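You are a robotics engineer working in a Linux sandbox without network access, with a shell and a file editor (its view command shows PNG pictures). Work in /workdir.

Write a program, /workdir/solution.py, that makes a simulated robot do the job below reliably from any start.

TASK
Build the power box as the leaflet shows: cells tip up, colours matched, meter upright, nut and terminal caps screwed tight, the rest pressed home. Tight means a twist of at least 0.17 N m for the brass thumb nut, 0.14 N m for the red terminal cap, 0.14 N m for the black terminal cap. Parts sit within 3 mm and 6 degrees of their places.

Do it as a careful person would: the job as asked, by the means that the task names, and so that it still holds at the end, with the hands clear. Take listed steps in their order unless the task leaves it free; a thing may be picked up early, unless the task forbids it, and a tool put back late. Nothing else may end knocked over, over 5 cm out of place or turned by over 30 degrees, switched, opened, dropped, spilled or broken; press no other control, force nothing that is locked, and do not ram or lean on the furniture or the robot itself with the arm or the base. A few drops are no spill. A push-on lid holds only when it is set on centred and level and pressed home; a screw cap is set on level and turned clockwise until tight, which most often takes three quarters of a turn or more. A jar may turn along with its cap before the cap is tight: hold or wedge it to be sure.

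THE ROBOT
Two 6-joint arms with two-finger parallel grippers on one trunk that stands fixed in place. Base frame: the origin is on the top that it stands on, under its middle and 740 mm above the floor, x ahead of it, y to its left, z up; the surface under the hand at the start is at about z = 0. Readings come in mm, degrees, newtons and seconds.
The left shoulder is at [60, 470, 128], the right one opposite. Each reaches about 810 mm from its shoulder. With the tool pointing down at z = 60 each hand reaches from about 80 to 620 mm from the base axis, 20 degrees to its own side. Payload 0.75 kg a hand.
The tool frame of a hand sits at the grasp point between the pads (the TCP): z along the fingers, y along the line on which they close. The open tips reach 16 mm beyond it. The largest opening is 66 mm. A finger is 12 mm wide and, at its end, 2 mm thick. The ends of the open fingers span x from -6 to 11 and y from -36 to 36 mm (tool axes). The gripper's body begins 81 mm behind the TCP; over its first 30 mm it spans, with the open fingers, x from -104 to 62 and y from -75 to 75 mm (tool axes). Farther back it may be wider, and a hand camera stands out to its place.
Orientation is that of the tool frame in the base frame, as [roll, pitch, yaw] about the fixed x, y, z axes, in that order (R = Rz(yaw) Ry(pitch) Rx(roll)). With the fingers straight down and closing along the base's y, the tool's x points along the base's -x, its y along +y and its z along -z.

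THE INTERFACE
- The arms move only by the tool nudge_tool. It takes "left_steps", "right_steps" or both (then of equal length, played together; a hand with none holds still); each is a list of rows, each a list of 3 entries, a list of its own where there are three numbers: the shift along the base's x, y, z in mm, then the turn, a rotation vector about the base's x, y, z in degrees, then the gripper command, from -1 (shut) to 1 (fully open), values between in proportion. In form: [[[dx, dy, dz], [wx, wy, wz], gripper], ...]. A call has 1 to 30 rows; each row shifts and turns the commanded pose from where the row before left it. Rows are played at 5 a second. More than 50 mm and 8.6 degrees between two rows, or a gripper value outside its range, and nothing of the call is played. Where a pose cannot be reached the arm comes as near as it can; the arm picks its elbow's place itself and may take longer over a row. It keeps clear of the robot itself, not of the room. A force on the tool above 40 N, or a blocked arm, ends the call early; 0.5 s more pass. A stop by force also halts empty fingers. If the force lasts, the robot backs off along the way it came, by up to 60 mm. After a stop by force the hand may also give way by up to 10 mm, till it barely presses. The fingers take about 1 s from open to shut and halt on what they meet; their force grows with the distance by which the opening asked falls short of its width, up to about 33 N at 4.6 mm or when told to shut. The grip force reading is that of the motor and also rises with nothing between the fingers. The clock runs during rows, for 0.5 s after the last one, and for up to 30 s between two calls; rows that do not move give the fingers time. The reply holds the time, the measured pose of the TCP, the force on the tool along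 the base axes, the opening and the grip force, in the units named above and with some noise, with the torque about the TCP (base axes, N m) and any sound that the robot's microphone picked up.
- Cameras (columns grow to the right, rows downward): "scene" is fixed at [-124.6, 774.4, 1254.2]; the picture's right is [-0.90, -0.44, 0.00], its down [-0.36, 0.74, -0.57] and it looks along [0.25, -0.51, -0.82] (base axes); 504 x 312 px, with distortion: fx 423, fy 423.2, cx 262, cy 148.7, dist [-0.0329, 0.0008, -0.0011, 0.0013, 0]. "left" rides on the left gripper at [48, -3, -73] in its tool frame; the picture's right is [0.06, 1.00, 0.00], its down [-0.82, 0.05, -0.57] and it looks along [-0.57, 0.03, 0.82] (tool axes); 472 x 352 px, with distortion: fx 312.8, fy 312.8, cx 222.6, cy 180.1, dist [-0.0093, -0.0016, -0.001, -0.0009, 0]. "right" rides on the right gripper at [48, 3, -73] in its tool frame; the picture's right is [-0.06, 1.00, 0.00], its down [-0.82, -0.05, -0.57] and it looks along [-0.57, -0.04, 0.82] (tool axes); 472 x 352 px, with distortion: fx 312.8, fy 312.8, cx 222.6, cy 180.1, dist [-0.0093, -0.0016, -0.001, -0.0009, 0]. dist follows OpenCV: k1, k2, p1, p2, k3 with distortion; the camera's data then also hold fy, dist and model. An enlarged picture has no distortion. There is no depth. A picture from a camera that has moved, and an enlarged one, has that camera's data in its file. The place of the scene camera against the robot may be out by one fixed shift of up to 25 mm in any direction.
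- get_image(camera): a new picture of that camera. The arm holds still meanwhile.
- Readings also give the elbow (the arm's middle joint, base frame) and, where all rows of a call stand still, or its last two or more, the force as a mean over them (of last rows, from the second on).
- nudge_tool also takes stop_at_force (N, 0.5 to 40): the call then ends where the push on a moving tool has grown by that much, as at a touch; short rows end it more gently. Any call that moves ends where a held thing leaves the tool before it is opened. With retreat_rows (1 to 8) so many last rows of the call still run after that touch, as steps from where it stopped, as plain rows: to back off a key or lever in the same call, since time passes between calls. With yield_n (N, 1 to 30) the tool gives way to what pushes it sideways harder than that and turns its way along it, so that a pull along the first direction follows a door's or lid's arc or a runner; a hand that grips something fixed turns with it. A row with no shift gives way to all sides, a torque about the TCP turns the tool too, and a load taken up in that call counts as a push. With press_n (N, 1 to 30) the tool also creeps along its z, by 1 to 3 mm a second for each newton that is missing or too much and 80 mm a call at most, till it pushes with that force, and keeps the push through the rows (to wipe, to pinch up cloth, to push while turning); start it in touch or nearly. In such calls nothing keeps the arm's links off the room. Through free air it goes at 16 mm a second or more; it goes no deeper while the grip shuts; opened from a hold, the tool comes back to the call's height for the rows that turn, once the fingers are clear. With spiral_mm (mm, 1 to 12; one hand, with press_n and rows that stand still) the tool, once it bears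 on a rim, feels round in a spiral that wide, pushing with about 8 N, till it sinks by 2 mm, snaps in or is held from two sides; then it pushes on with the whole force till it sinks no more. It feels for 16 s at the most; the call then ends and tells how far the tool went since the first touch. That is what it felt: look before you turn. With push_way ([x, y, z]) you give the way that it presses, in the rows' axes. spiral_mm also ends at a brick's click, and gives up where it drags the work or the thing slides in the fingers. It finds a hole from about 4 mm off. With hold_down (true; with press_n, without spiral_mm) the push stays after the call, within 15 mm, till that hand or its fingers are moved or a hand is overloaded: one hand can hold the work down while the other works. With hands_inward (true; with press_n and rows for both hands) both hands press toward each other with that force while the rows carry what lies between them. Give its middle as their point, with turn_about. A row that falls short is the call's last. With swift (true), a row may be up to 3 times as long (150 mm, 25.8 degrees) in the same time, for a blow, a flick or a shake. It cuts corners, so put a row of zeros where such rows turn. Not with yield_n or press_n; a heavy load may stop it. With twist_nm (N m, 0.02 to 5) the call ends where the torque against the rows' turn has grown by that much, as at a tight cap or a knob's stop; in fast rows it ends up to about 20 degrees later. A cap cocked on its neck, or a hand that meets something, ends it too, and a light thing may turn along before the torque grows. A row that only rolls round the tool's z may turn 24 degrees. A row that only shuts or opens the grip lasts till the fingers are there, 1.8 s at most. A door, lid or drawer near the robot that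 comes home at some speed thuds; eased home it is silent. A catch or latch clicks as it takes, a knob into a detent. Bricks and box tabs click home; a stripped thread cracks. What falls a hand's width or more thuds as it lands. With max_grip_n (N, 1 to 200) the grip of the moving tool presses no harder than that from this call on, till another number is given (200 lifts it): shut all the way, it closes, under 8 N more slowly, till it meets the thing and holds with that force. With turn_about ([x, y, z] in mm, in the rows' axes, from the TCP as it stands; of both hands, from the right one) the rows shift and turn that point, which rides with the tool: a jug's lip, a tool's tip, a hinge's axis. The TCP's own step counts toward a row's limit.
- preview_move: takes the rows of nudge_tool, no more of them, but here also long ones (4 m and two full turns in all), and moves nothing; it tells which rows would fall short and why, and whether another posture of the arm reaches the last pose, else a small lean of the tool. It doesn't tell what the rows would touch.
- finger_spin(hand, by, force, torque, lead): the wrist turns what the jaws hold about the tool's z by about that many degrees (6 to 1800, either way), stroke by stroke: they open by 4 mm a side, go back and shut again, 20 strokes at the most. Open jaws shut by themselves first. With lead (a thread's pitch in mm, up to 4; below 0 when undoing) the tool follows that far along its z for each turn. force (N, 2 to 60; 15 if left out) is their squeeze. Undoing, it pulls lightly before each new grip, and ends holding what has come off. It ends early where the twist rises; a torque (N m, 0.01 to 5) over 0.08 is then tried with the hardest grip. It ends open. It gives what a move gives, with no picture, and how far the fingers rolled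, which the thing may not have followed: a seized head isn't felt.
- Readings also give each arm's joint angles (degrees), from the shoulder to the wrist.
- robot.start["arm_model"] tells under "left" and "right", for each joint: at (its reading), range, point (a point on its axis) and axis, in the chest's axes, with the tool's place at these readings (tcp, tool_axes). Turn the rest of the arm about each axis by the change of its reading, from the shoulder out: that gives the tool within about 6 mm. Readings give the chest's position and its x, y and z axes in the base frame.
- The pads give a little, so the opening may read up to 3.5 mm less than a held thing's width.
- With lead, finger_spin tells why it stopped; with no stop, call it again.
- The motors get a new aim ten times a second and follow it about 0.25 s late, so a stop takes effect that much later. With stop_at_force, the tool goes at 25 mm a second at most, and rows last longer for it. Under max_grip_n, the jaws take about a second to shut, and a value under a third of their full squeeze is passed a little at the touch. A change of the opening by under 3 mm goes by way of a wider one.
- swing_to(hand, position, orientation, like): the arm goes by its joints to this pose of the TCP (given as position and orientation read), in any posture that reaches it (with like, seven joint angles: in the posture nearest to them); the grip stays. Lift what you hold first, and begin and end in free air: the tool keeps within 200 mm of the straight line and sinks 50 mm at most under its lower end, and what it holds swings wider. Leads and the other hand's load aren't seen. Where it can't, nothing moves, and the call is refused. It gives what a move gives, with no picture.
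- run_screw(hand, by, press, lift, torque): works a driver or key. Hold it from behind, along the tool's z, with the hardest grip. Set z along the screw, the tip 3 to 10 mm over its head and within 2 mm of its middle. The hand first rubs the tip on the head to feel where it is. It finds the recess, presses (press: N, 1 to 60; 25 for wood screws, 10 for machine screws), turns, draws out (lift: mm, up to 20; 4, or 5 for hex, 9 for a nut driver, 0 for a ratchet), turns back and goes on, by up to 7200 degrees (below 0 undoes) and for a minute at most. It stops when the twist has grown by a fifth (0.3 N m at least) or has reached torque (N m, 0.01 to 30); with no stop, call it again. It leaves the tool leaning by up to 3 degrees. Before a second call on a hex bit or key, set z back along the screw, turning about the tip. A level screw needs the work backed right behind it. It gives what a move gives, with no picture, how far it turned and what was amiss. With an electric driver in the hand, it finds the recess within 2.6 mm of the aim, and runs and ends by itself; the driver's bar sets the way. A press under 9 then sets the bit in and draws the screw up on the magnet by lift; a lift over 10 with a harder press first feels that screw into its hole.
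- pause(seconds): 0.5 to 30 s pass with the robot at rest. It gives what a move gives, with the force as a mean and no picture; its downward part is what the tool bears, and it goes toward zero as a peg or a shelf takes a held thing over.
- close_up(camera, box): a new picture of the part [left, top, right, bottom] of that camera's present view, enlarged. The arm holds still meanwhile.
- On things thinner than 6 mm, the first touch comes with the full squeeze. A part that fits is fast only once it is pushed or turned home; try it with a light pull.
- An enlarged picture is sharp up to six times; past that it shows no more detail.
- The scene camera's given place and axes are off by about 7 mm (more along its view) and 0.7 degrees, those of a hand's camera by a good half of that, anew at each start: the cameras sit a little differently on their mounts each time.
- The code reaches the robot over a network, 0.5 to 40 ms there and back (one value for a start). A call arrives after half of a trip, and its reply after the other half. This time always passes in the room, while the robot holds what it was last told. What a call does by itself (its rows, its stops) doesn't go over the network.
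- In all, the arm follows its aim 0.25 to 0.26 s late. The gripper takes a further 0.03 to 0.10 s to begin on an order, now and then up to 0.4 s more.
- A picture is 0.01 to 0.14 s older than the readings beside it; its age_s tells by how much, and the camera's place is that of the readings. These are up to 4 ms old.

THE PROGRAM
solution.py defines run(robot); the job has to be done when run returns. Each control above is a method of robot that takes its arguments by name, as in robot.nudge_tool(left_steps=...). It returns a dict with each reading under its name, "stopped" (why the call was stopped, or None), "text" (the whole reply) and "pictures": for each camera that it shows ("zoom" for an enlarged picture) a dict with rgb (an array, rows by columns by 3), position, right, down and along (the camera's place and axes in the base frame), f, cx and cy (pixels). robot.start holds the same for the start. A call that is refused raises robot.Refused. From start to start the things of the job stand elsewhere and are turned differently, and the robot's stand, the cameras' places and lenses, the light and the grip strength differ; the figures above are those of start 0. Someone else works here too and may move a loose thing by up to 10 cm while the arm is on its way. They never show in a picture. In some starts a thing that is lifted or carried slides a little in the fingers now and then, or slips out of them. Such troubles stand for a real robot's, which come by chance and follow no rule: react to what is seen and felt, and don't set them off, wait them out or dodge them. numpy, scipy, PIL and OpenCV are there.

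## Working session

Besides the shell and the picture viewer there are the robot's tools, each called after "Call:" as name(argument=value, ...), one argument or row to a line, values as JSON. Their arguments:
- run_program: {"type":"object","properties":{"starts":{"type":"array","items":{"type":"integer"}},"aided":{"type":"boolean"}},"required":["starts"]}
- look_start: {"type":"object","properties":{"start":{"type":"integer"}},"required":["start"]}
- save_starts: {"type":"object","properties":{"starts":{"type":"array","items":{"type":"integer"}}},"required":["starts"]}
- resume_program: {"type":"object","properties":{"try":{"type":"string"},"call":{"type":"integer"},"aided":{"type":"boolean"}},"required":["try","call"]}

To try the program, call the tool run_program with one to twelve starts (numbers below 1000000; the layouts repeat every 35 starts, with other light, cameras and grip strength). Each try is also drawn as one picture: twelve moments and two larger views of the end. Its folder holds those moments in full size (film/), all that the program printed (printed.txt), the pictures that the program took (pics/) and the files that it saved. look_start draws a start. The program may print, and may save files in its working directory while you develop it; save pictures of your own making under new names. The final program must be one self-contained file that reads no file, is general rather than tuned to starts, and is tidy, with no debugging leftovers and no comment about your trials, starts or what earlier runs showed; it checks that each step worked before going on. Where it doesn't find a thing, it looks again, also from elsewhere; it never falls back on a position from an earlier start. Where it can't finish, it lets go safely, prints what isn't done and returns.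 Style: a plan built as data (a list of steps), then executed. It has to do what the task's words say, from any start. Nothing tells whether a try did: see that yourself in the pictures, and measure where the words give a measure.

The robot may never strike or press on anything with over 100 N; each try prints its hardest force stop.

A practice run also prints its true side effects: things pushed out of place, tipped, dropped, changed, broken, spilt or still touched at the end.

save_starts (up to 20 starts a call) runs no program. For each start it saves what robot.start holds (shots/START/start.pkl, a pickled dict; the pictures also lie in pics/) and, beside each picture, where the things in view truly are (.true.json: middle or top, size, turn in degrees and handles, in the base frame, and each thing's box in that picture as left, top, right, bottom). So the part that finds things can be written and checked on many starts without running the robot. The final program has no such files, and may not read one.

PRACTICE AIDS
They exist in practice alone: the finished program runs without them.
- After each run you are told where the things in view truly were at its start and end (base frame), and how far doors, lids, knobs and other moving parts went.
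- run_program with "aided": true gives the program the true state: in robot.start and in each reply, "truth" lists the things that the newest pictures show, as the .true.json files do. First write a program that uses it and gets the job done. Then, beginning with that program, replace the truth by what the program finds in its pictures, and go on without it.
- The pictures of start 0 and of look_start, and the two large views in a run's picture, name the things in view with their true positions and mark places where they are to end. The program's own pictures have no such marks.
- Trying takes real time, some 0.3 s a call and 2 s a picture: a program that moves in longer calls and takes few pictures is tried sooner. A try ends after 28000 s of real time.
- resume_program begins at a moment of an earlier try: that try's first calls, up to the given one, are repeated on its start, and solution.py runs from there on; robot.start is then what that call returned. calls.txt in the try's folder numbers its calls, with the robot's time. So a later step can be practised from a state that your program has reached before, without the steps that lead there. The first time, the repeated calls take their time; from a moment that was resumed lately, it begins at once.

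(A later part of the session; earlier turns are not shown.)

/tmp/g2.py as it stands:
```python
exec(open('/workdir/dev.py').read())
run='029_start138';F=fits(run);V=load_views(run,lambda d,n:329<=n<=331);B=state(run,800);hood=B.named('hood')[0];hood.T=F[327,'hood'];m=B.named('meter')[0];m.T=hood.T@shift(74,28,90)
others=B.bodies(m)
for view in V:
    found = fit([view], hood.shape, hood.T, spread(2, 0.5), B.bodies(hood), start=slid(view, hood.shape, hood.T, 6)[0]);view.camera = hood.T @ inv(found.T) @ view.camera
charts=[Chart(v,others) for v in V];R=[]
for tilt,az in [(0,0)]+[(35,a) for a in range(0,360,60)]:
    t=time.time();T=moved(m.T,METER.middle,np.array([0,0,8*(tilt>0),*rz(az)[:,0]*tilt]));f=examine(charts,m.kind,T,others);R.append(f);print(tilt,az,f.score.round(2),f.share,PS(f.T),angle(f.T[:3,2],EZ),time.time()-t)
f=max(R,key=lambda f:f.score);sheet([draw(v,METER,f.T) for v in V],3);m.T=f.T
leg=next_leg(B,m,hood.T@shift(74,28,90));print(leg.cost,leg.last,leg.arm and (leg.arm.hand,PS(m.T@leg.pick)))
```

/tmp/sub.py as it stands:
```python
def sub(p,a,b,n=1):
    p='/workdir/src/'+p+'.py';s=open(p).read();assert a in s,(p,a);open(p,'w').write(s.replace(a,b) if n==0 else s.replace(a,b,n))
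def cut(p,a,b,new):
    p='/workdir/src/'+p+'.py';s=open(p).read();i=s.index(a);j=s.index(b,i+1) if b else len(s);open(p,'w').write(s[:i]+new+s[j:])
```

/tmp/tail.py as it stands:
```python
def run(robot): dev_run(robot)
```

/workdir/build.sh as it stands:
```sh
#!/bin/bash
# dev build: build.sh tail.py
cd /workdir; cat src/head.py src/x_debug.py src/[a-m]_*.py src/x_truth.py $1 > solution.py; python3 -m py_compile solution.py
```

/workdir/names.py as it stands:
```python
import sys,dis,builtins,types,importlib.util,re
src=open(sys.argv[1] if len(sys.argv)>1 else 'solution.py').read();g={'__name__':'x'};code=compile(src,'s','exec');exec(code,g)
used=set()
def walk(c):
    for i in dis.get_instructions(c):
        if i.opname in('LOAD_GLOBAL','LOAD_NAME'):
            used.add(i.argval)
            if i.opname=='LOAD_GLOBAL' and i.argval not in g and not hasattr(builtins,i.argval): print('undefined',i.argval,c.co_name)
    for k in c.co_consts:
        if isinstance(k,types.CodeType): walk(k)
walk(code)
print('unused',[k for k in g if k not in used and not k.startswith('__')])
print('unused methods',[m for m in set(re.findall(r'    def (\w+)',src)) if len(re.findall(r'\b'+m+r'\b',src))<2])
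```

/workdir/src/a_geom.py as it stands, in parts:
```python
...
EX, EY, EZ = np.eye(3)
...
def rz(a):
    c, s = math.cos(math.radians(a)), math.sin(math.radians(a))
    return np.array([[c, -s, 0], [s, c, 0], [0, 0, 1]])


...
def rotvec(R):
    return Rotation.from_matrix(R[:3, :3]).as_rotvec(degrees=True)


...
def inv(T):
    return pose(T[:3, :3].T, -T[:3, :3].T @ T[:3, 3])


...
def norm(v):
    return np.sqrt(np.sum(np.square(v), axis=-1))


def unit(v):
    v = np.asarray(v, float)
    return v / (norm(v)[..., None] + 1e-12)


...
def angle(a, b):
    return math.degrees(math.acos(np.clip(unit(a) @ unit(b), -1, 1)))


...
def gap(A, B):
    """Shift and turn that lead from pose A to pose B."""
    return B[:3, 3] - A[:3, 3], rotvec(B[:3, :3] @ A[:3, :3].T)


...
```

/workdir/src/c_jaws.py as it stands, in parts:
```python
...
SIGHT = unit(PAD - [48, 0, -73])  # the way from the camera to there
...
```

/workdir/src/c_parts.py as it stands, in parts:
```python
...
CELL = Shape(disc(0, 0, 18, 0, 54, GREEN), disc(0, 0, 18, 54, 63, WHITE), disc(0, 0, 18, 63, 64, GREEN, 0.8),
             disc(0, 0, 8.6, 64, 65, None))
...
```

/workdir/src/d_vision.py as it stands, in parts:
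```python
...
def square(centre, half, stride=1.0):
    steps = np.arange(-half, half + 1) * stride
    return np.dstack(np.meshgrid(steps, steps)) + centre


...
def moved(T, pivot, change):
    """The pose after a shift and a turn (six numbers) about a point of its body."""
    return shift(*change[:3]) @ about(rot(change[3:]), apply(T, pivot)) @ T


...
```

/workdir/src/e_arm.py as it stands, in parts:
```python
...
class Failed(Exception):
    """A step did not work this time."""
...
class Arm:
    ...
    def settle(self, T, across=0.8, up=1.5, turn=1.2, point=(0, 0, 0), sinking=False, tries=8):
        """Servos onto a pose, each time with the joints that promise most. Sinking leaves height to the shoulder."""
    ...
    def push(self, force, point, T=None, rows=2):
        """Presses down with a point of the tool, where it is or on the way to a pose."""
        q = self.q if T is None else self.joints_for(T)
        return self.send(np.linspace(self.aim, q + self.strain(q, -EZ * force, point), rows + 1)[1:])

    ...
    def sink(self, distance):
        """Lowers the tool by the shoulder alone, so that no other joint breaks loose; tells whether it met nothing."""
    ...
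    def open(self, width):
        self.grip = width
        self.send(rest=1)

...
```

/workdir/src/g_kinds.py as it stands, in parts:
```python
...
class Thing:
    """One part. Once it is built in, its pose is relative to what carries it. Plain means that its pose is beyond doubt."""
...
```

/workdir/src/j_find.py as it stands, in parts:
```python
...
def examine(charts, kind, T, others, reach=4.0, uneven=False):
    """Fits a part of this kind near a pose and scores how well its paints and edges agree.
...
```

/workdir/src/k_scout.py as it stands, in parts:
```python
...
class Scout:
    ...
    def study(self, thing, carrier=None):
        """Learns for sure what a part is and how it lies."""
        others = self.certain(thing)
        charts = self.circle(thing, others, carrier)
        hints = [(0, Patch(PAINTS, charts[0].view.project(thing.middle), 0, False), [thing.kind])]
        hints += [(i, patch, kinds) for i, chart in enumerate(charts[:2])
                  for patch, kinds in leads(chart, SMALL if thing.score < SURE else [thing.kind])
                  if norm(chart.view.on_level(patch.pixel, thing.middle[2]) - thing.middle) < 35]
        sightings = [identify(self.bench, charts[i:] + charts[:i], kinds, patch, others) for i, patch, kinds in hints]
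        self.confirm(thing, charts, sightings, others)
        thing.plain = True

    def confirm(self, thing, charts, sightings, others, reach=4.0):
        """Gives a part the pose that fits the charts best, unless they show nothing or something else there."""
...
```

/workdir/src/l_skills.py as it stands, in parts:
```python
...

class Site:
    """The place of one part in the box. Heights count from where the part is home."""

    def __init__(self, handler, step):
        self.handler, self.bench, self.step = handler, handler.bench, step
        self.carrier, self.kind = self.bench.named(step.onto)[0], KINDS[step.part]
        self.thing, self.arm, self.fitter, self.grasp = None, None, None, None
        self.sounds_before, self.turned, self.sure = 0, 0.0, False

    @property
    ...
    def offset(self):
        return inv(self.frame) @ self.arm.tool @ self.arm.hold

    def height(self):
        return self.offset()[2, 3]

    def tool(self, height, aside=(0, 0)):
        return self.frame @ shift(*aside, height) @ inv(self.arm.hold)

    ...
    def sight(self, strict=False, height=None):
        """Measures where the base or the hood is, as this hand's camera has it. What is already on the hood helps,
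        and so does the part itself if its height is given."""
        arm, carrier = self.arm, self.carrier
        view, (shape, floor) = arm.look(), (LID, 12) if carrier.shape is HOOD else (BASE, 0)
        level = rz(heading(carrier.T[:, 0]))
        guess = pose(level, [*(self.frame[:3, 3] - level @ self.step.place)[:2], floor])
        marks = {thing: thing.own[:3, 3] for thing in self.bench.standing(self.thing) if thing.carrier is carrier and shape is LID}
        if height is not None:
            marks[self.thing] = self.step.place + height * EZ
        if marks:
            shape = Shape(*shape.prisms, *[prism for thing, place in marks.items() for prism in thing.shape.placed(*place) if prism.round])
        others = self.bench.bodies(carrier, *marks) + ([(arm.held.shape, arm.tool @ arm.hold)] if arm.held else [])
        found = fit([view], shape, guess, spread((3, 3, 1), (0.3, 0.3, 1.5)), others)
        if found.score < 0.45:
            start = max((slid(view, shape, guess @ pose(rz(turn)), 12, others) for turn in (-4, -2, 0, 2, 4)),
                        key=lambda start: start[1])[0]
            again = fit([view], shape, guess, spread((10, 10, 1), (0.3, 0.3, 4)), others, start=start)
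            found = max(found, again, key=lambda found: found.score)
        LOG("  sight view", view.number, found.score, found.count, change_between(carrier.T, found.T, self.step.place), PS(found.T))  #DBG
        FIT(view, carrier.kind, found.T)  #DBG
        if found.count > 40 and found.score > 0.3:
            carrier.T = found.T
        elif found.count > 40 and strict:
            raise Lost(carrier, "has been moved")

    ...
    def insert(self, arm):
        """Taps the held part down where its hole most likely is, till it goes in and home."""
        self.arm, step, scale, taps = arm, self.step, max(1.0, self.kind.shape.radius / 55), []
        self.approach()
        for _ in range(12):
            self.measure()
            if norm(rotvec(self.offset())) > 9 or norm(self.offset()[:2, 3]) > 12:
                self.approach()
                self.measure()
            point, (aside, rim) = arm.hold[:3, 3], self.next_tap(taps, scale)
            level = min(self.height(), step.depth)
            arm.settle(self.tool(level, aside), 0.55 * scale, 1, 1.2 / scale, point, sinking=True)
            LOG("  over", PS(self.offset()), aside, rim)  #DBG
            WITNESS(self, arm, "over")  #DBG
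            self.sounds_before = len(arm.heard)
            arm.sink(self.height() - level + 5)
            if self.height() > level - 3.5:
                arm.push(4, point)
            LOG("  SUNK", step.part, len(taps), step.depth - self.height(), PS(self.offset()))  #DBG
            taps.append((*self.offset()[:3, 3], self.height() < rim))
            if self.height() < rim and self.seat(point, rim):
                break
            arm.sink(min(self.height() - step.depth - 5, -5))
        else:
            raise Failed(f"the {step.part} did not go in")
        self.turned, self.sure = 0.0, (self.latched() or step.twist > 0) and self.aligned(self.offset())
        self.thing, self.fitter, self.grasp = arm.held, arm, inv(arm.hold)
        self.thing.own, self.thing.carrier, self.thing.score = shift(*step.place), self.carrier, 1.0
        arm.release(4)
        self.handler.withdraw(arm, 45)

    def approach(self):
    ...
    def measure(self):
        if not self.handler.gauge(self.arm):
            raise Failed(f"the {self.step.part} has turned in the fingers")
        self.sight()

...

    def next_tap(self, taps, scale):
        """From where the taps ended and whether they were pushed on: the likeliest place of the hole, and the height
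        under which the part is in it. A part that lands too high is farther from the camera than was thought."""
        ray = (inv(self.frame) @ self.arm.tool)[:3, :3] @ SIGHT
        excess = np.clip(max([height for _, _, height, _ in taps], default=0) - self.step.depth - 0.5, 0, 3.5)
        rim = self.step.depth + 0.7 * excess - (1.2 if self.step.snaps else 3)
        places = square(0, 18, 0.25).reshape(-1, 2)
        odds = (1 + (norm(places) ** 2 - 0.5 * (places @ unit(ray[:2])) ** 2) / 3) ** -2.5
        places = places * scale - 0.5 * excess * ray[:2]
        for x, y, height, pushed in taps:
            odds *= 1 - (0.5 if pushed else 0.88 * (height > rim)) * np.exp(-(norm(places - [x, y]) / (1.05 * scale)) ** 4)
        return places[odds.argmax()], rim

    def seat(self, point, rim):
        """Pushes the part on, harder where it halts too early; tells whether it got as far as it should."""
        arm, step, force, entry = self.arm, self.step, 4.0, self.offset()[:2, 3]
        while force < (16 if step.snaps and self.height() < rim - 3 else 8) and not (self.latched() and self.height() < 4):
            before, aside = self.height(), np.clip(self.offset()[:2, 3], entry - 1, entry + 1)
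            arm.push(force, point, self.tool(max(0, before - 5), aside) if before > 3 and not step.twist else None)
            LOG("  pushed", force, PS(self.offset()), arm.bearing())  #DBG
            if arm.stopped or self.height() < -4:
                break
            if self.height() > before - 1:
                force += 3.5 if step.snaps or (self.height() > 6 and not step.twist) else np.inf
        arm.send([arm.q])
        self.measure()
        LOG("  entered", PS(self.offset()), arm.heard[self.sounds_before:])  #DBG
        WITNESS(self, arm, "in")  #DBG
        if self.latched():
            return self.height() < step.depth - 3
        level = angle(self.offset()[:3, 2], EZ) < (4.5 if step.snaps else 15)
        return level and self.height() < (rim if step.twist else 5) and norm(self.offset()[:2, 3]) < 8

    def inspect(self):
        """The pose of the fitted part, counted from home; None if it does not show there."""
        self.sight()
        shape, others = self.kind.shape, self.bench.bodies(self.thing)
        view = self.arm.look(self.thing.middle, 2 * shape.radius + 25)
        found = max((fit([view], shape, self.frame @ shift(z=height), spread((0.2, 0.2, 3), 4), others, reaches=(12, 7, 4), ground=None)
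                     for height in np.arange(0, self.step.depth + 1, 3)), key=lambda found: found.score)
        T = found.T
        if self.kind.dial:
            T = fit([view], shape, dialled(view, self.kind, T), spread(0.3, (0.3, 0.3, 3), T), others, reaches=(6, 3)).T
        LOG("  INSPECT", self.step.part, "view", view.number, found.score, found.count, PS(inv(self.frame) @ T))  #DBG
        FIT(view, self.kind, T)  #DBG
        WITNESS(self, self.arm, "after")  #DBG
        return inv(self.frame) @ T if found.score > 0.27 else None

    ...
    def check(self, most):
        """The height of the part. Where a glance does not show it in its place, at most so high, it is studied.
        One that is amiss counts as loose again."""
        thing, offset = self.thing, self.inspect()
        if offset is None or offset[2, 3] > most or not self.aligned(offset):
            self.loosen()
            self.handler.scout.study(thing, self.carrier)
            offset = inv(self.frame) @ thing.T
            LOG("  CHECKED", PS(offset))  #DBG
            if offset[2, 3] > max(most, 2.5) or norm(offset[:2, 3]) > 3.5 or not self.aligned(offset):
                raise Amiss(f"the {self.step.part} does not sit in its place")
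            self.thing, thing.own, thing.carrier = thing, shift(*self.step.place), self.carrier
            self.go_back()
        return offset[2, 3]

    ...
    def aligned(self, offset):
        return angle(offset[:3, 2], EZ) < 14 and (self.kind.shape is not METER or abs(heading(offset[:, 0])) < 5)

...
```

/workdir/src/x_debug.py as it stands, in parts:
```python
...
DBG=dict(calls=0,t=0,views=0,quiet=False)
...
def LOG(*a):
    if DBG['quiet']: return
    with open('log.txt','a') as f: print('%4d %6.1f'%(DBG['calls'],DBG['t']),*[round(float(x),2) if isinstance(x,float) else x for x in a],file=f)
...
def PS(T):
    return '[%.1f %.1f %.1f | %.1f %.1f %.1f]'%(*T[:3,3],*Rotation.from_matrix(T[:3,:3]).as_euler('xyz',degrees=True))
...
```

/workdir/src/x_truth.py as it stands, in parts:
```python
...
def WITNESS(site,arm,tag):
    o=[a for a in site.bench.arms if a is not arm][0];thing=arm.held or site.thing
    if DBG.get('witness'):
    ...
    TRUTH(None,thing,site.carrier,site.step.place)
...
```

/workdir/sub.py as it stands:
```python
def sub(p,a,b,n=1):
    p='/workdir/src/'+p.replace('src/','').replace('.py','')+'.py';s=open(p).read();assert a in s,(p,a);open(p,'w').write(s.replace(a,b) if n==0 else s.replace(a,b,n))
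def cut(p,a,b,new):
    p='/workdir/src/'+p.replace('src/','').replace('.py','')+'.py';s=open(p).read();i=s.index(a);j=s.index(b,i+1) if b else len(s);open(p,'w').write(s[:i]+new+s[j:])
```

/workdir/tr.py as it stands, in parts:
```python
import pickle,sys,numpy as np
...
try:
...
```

View /tmp/a.png

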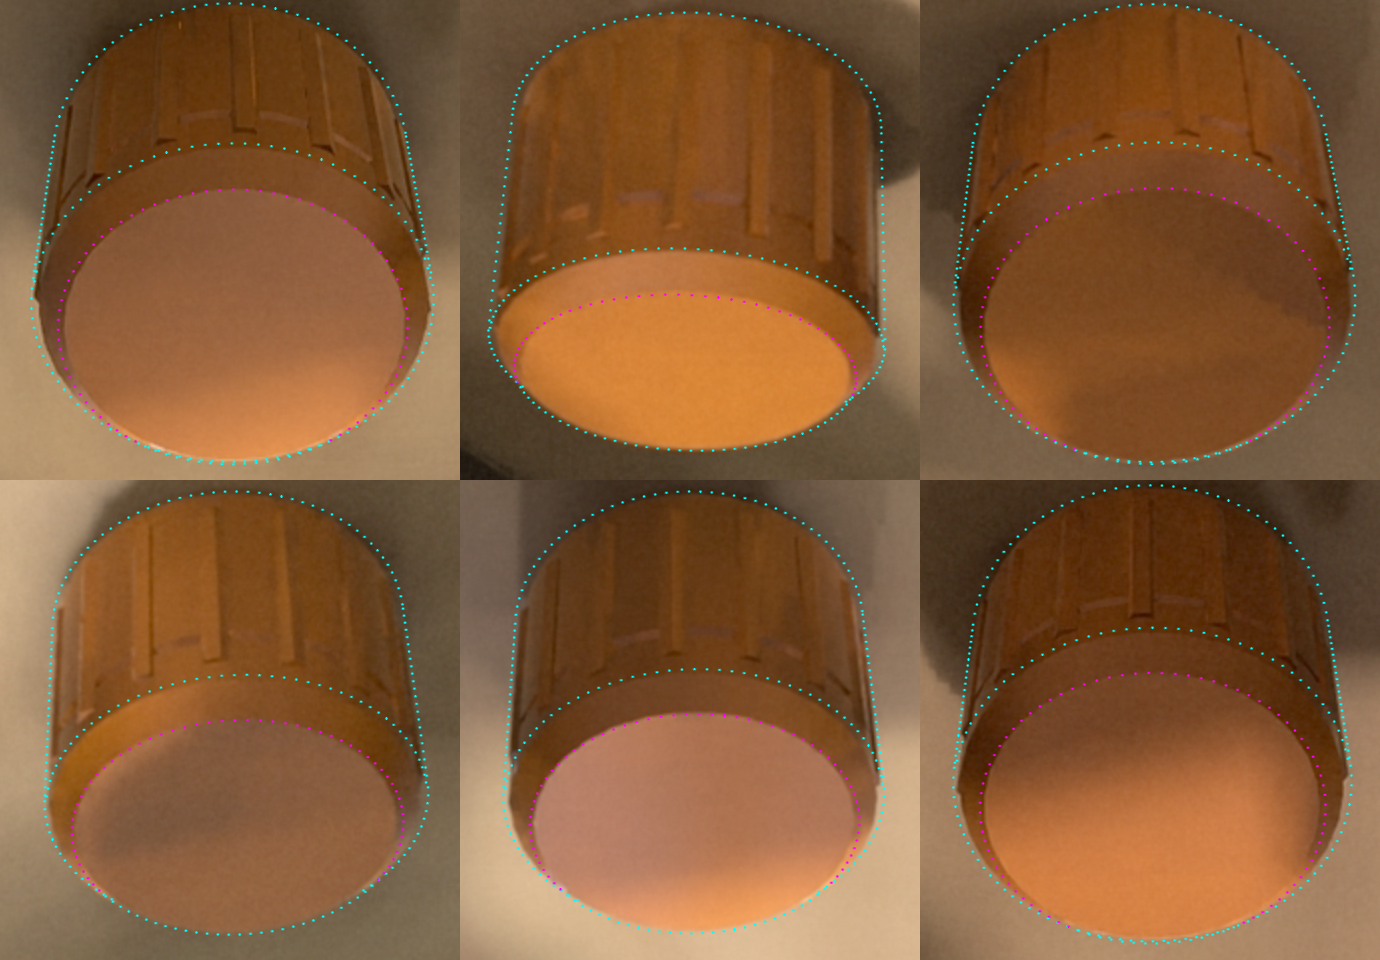

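```bash
cd /workdir && sed -i 's/for prism in thing.shape.placed(\*place) if prism.round\])/for prism in thing.shape.placed(*place)[:2]])/' src/l_skills.py && sed -i 's/^charts=/for v in V: v.arm.gains=[a for a in B.arms if a.hand==v.hand][0].gains\ncharts=/' /tmp/g2.py && ./py /tmp/g2.py
```

```text
0 0 0.27 0.07467166462301354 [349.9 -66.6 111.9 | 8.1 3.3 -132.4] 8.752179191474454 0.7134993076324463
35 0 0.26 0.0692967316856079 [352.2 -67.9 111.3 | 13.1 5.7 -135.3] 14.260525945494438 0.653090238571167
35 60 0.18 0.24756872903765834 [341.0 -68.9 134.4 | -5.9 -14.4 -148.8] 15.504791616580674 0.576195240020752
35 120 0.21 0.053057433669638644 [341.5 -73.8 113.4 | -25.7 -19.5 -75.5] 31.829443158131138 0.5213732719421387
35 180 0.52 0.07408008974734172 [353.0 -78.5 117.2 | 36.4 -29.0 -123.2] 45.254312292003426 0.6908361911773682
35 240 0.49 0.07435175367415917 [353.1 -78.5 117.3 | 36.6 -29.4 -122.9] 45.60858391348086 0.6741535663604736
35 300 0.29 0.07548093520984951 [357.4 -65.4 111.6 | 13.4 22.9 -141.6] 26.307762974815475 0.6728534698486328
56.763729095458984 True ('right', '[343.2 -59.0 144.3 | -167.6 -16.6 -82.3]')
```

```bash
cd /workdir && grep -h INSPECT runs/02[789]_*/log.txt | awk '{s=$7; if($4=="cell"||$4=="plate") h[$4" "int(s*20)/20]++} END{for(k in h) print k,h[k]}' | sort | paste - - - - - -; cat > /tmp/s1.py <<'EOF'
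exec(open('/workdir/sub.py').read())
sub('k_scout','''        self.confirm(thing, charts, sightings, others)
        thing.plain = True''','''        for way in range(0, 360, 60) if carrier else ():
            cocked = moved(thing.T, thing.shape.middle, np.array([0, 0, 8, *rz(way)[:, 0] * 35]))
            sightings.append(Thing(thing.kind, *examine(charts, thing.kind, cocked, others)[:2]))
        self.confirm(thing, charts, sightings, others)
        thing.plain = True''')
sub('k_scout','"""Learns for sure what a part is and how it lies."""','"""Learns for sure what a part is and how it lies. On a carrier it may be cocked."""')
cut('l_skills','''        self.approach()
        for _ in range(12):''','''        self.turned, self.sure = 0.0''','''        self.approach()
        hold = arm.hold
        for _ in range(10):
            self.measure()
            if taps and norm(gap(hold, arm.hold)[1]) > 8:
                raise Failed(f"the {step.part} has turned in the fingers")
            if norm(rotvec(self.offset())) > 9 or norm(self.offset()[:2, 3]) > 12:
                self.approach()
                self.measure()
            point, (aside, rim) = arm.hold[:3, 3], self.next_tap(taps, scale)
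            level = min(self.height(), step.depth)
            arm.settle(self.tool(level, aside), 0.55 * scale, 1, 1.2 / scale, point, sinking=True)
            LOG("  over", PS(self.offset()), aside, rim)  #DBG
            WITNESS(self, arm, "over")  #DBG
            self.sounds_before = len(arm.heard)
            arm.sink(self.height() - level + 5)
            drift = self.offset()[:2, 3] - aside
            if self.height() > level - 3.5:
                arm.push(4, point)
            LOG("  SUNK", step.part, len(taps), step.depth - self.height(), PS(self.offset()), "drift", drift)  #DBG
            taps.append(Tap(self.offset()[:2, 3], self.height(), self.height() < rim, drift))
            if self.height() < rim and self.seat(point, rim):
                break
            arm.sink(min(self.height() - step.depth - 5, -5))
        else:
            raise Failed(f"the {step.part} did not go in")
''')
cut('l_skills','''    def next_tap(self''','''    def seat(self''','''    def next_tap(self, taps, scale):
        """From the taps so far: where to aim so as to end at the likeliest place of the hole, and the height under which
        the part is in it. Its distance from the camera is known least well: one that lands too high is farther off."""
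        ray = (inv(self.frame) @ self.arm.tool)[:3, :3] @ SIGHT
        excess = np.clip(max([tap.height for tap in taps], default=0) - self.step.depth - 0.5, 0, 3.5)
        rim = self.step.depth + 0.7 * excess - (1.2 if self.step.snaps else 3)
        places = square(0, 18, 0.25).reshape(-1, 2)
        odds = (1 + (norm(places) ** 2 - (0.75 if self.kind.round else 0.4) * (places @ unit(ray[:2])) ** 2) / 2.5) ** -2.5
        places = places * scale - 0.7 * excess * ray[:2]
        for tap in taps:
            odds *= 1 - (0.5 if tap.pushed else 0.88 * (tap.height > rim)) * np.exp(-(norm(places - tap.place) / (1.05 * scale)) ** 4)
        return places[odds.argmax()] - sum(np.clip(tap.drift, -2, 2) for tap in taps) / (len(taps) + 2), rim

''')
sub('l_skills','''class Site:
''','''Tap = namedtuple("Tap", "place height pushed drift")


class Site:
''')
sub('l_skills','''        level = angle(self.offset()[:3, 2], EZ) < (4.5 if step.snaps else 15)
        return level and self.height() < (rim if step.twist else 5) and norm(self.offset()[:2, 3]) < 8
''','''        lean, aside = (4.5, 3) if step.snaps else (15, 8)
        return angle(self.offset()[:3, 2], EZ) < lean and norm(self.offset()[:2, 3]) < aside and self.height() < (rim if step.twist else 5)
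''')
sub('l_skills','''if found.score > 0.27 else None''','''if found.score > (0.27 if shape is CELL else 0.35) else None''')
sub('l_skills','''            if offset[2, 3] > max(most, 2.5) or norm(offset[:2, 3]) > 3.5 or not self.aligned(offset):
''','''            flush = offset[2, 3] + angle(offset[:3, 2], EZ) / 2 < 1
            if not (flush or offset[2, 3] < most) or norm(offset[:2, 3]) > 3.5 or not self.aligned(offset):
''')
EOF
./py /tmp/s1.py; Q=1 W=200 X='sight' ./rng 029_107 727 760 | head -14; ./py tr.py 029_107 738 745 | cut -c1-220
```

```text
cell 0.3 1	cell 0.35 1	cell 0.4 5	cell 0.45 17	cell 0.5 43	cell 0.55 51
cell 0.6 43	cell 0.65 32	cell 0.7 24	cell 0.75 8	plate 0.35 1	plate 0.45 1
plate 0.5 2	plate 0.55 6	plate 0.6 4	plate 0.65 1	plate 0.7 5	plate 0.75 6
plate 0.8 8	plate 0.85 2				
727 ===== 13 charger
727 travel right [ -0. -12. 95. 15. 90. -90.] level 0 0 slack 5.98
728 travel left [-50.58 -1.7 102.2 37.89 61.91 117.39] level 0 0 slack 12.0
730 travel left [-0.29 -8.18 97.03 -7.4 90.78 89.08] level 0 0 slack 12.0
732 travel left [-78.84 -11.51 104.76 27.24 103.86 -26.86] level 0 0 slack 12.0
734 STUDY charger view 295 0.22 0.87 known 0.58 best charger 0.46 [ -14.5 -14.68 -9.78 60.26 100.03 -116.12] [404.4 230.0 18.6 | 70.1 76.2 -43.1]
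734 route charger 127 [('left', '[387.1 208.2 26.8 | -174.9 -23.0 154.3]', '[171.3 -63.6 27.6 | 180.0 54.0 120.0]'), ('right', '[153.5 -82.4 51.5 | 180.0 -54.0 30.0]', '[323.6 -81.4 72.1 | 179.9 35.8 
734 travel left [-34.86 35.2 72.89 -5.67 94.32 -5.38] level 0 0 slack 4.76
736 locate charger view 298 0.66 0.88 known 0.63 best charger 0.72 [ 1.26 0.65 -4.83 -0.25 4.35 -0.85] [405.8 230.5 12.8 | -53.5 -78.8 119.9]
744 > l{1} [392.68 209.83 29.18] F [ 2. -1.8 1. ] M [0.04, -0.21, -0.04] w 65.8 0.0 STOP stopped in row 1 (left hand): the force on the tool passed its limit at 40 N (the readings are from after the s
744 TROUBLE the left arm was stopped: stopped in row 1 (left hand): the force on the tool passed its limit at 40 N (the readings are from after the stop); the commanded pose is now the measured one 
745 travel left [-53.37 24.74 56.36 36.21 117.75 69.88] level 0 0 slack 7.35
747 travel left [ -2.63 -8.5 100.16 -7.41 88.05 89.8 ] level 0 0 slack 12.0
749 travel left [-81.69 -11.59 107.64 26.9 101.43 -28.3 ] level 0 0 slack 12.0
738 4 [-14.5   2.5 -21.9] [-0.3 -0.4 -0.3] pos [392.8 212.7  28.2] q [-34.2  37.9  76.   -7.5  91.8  -3.1] aim-q [-0.4  0.4  1.1 -0.1 -0.7  0.4] w 65.8  
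739 1 [ -2.6   0.8 -11.1] [ 1.3  1.8 -0.4] pos [392.3 213.   27.3] q [-34.2  38.2  75.8  -7.4  92.2  -3.4] aim-q [-0.5  1.7  0.2 -0.1  0.1  0.8] w 65.8  
740 1 [-0.8  0.9  1.9] [-1.6 -0.6  0.4] pos [392.2 213.   27.4] q [-34.1  37.5  76.8  -7.7  91.   -3.3] aim-q [-0.1  0.7  0.8 -0.6 -0.4  1. ] w 65.8  
741 1 [ -2.9   0.5 -11.1] [ 1.5  1.5 -0.8] pos [392.3 213.1  27.3] q [-34.1  38.1  76.   -7.7  92.   -3.3] aim-q [-0.5  1.3  0.8 -0.  -0.6  0.9] w 65.5  
742 1 [-1.2 -0.   1.9] [-0.6 -0.9 -0. ] pos [392.3 213.1  27.2] q [-34.1  37.7  76.5  -7.7  91.3  -3.5] aim-q [-0.6  0.4  1.2 -0.  -0.9  1. ] w 65.5  
743 1 [-2.2  0.7 -9.5] [ 1.1  1.8 -0.4] pos [392.2 213.1  27.2] q [-34.1  37.8  76.3  -7.7  91.6  -3.5] aim-q [-0.6  1.7  0.2 -0.   0.2  0.9] w 65.5  
744 1 [ 0.3 -1.  -2.5] [-0.   0.  -0.2] pos [392.2 213.   27.3] q [-34.1  37.9  76.2  -7.7  91.7  -3.7] aim-q [ 0.   1.2  0.3  0.  -0.   0. ] w 65.8 stopped in row 1 (le 
745 4 [18.8 -4.5 38.1] [-0.4 -0.9  0.4] pos [409.4 207.7  64.5] q [-33.5  38.   68.2  -7.5  98.8  -4.2] aim-q [ 0.2  1.2  0.2  0.  -0.1 -0.1] w 65.8  
```

```bash
cd /workdir && ./build.sh /tmp/tail.py && ./py names.py && cp -r src bak/src_030
```

```text
unused ['wrap', 'ON_BACK', 'ON_RIGHT', 'run', 'dev_leaflet', 'TELL']
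unused methods ['__getattr__']
```

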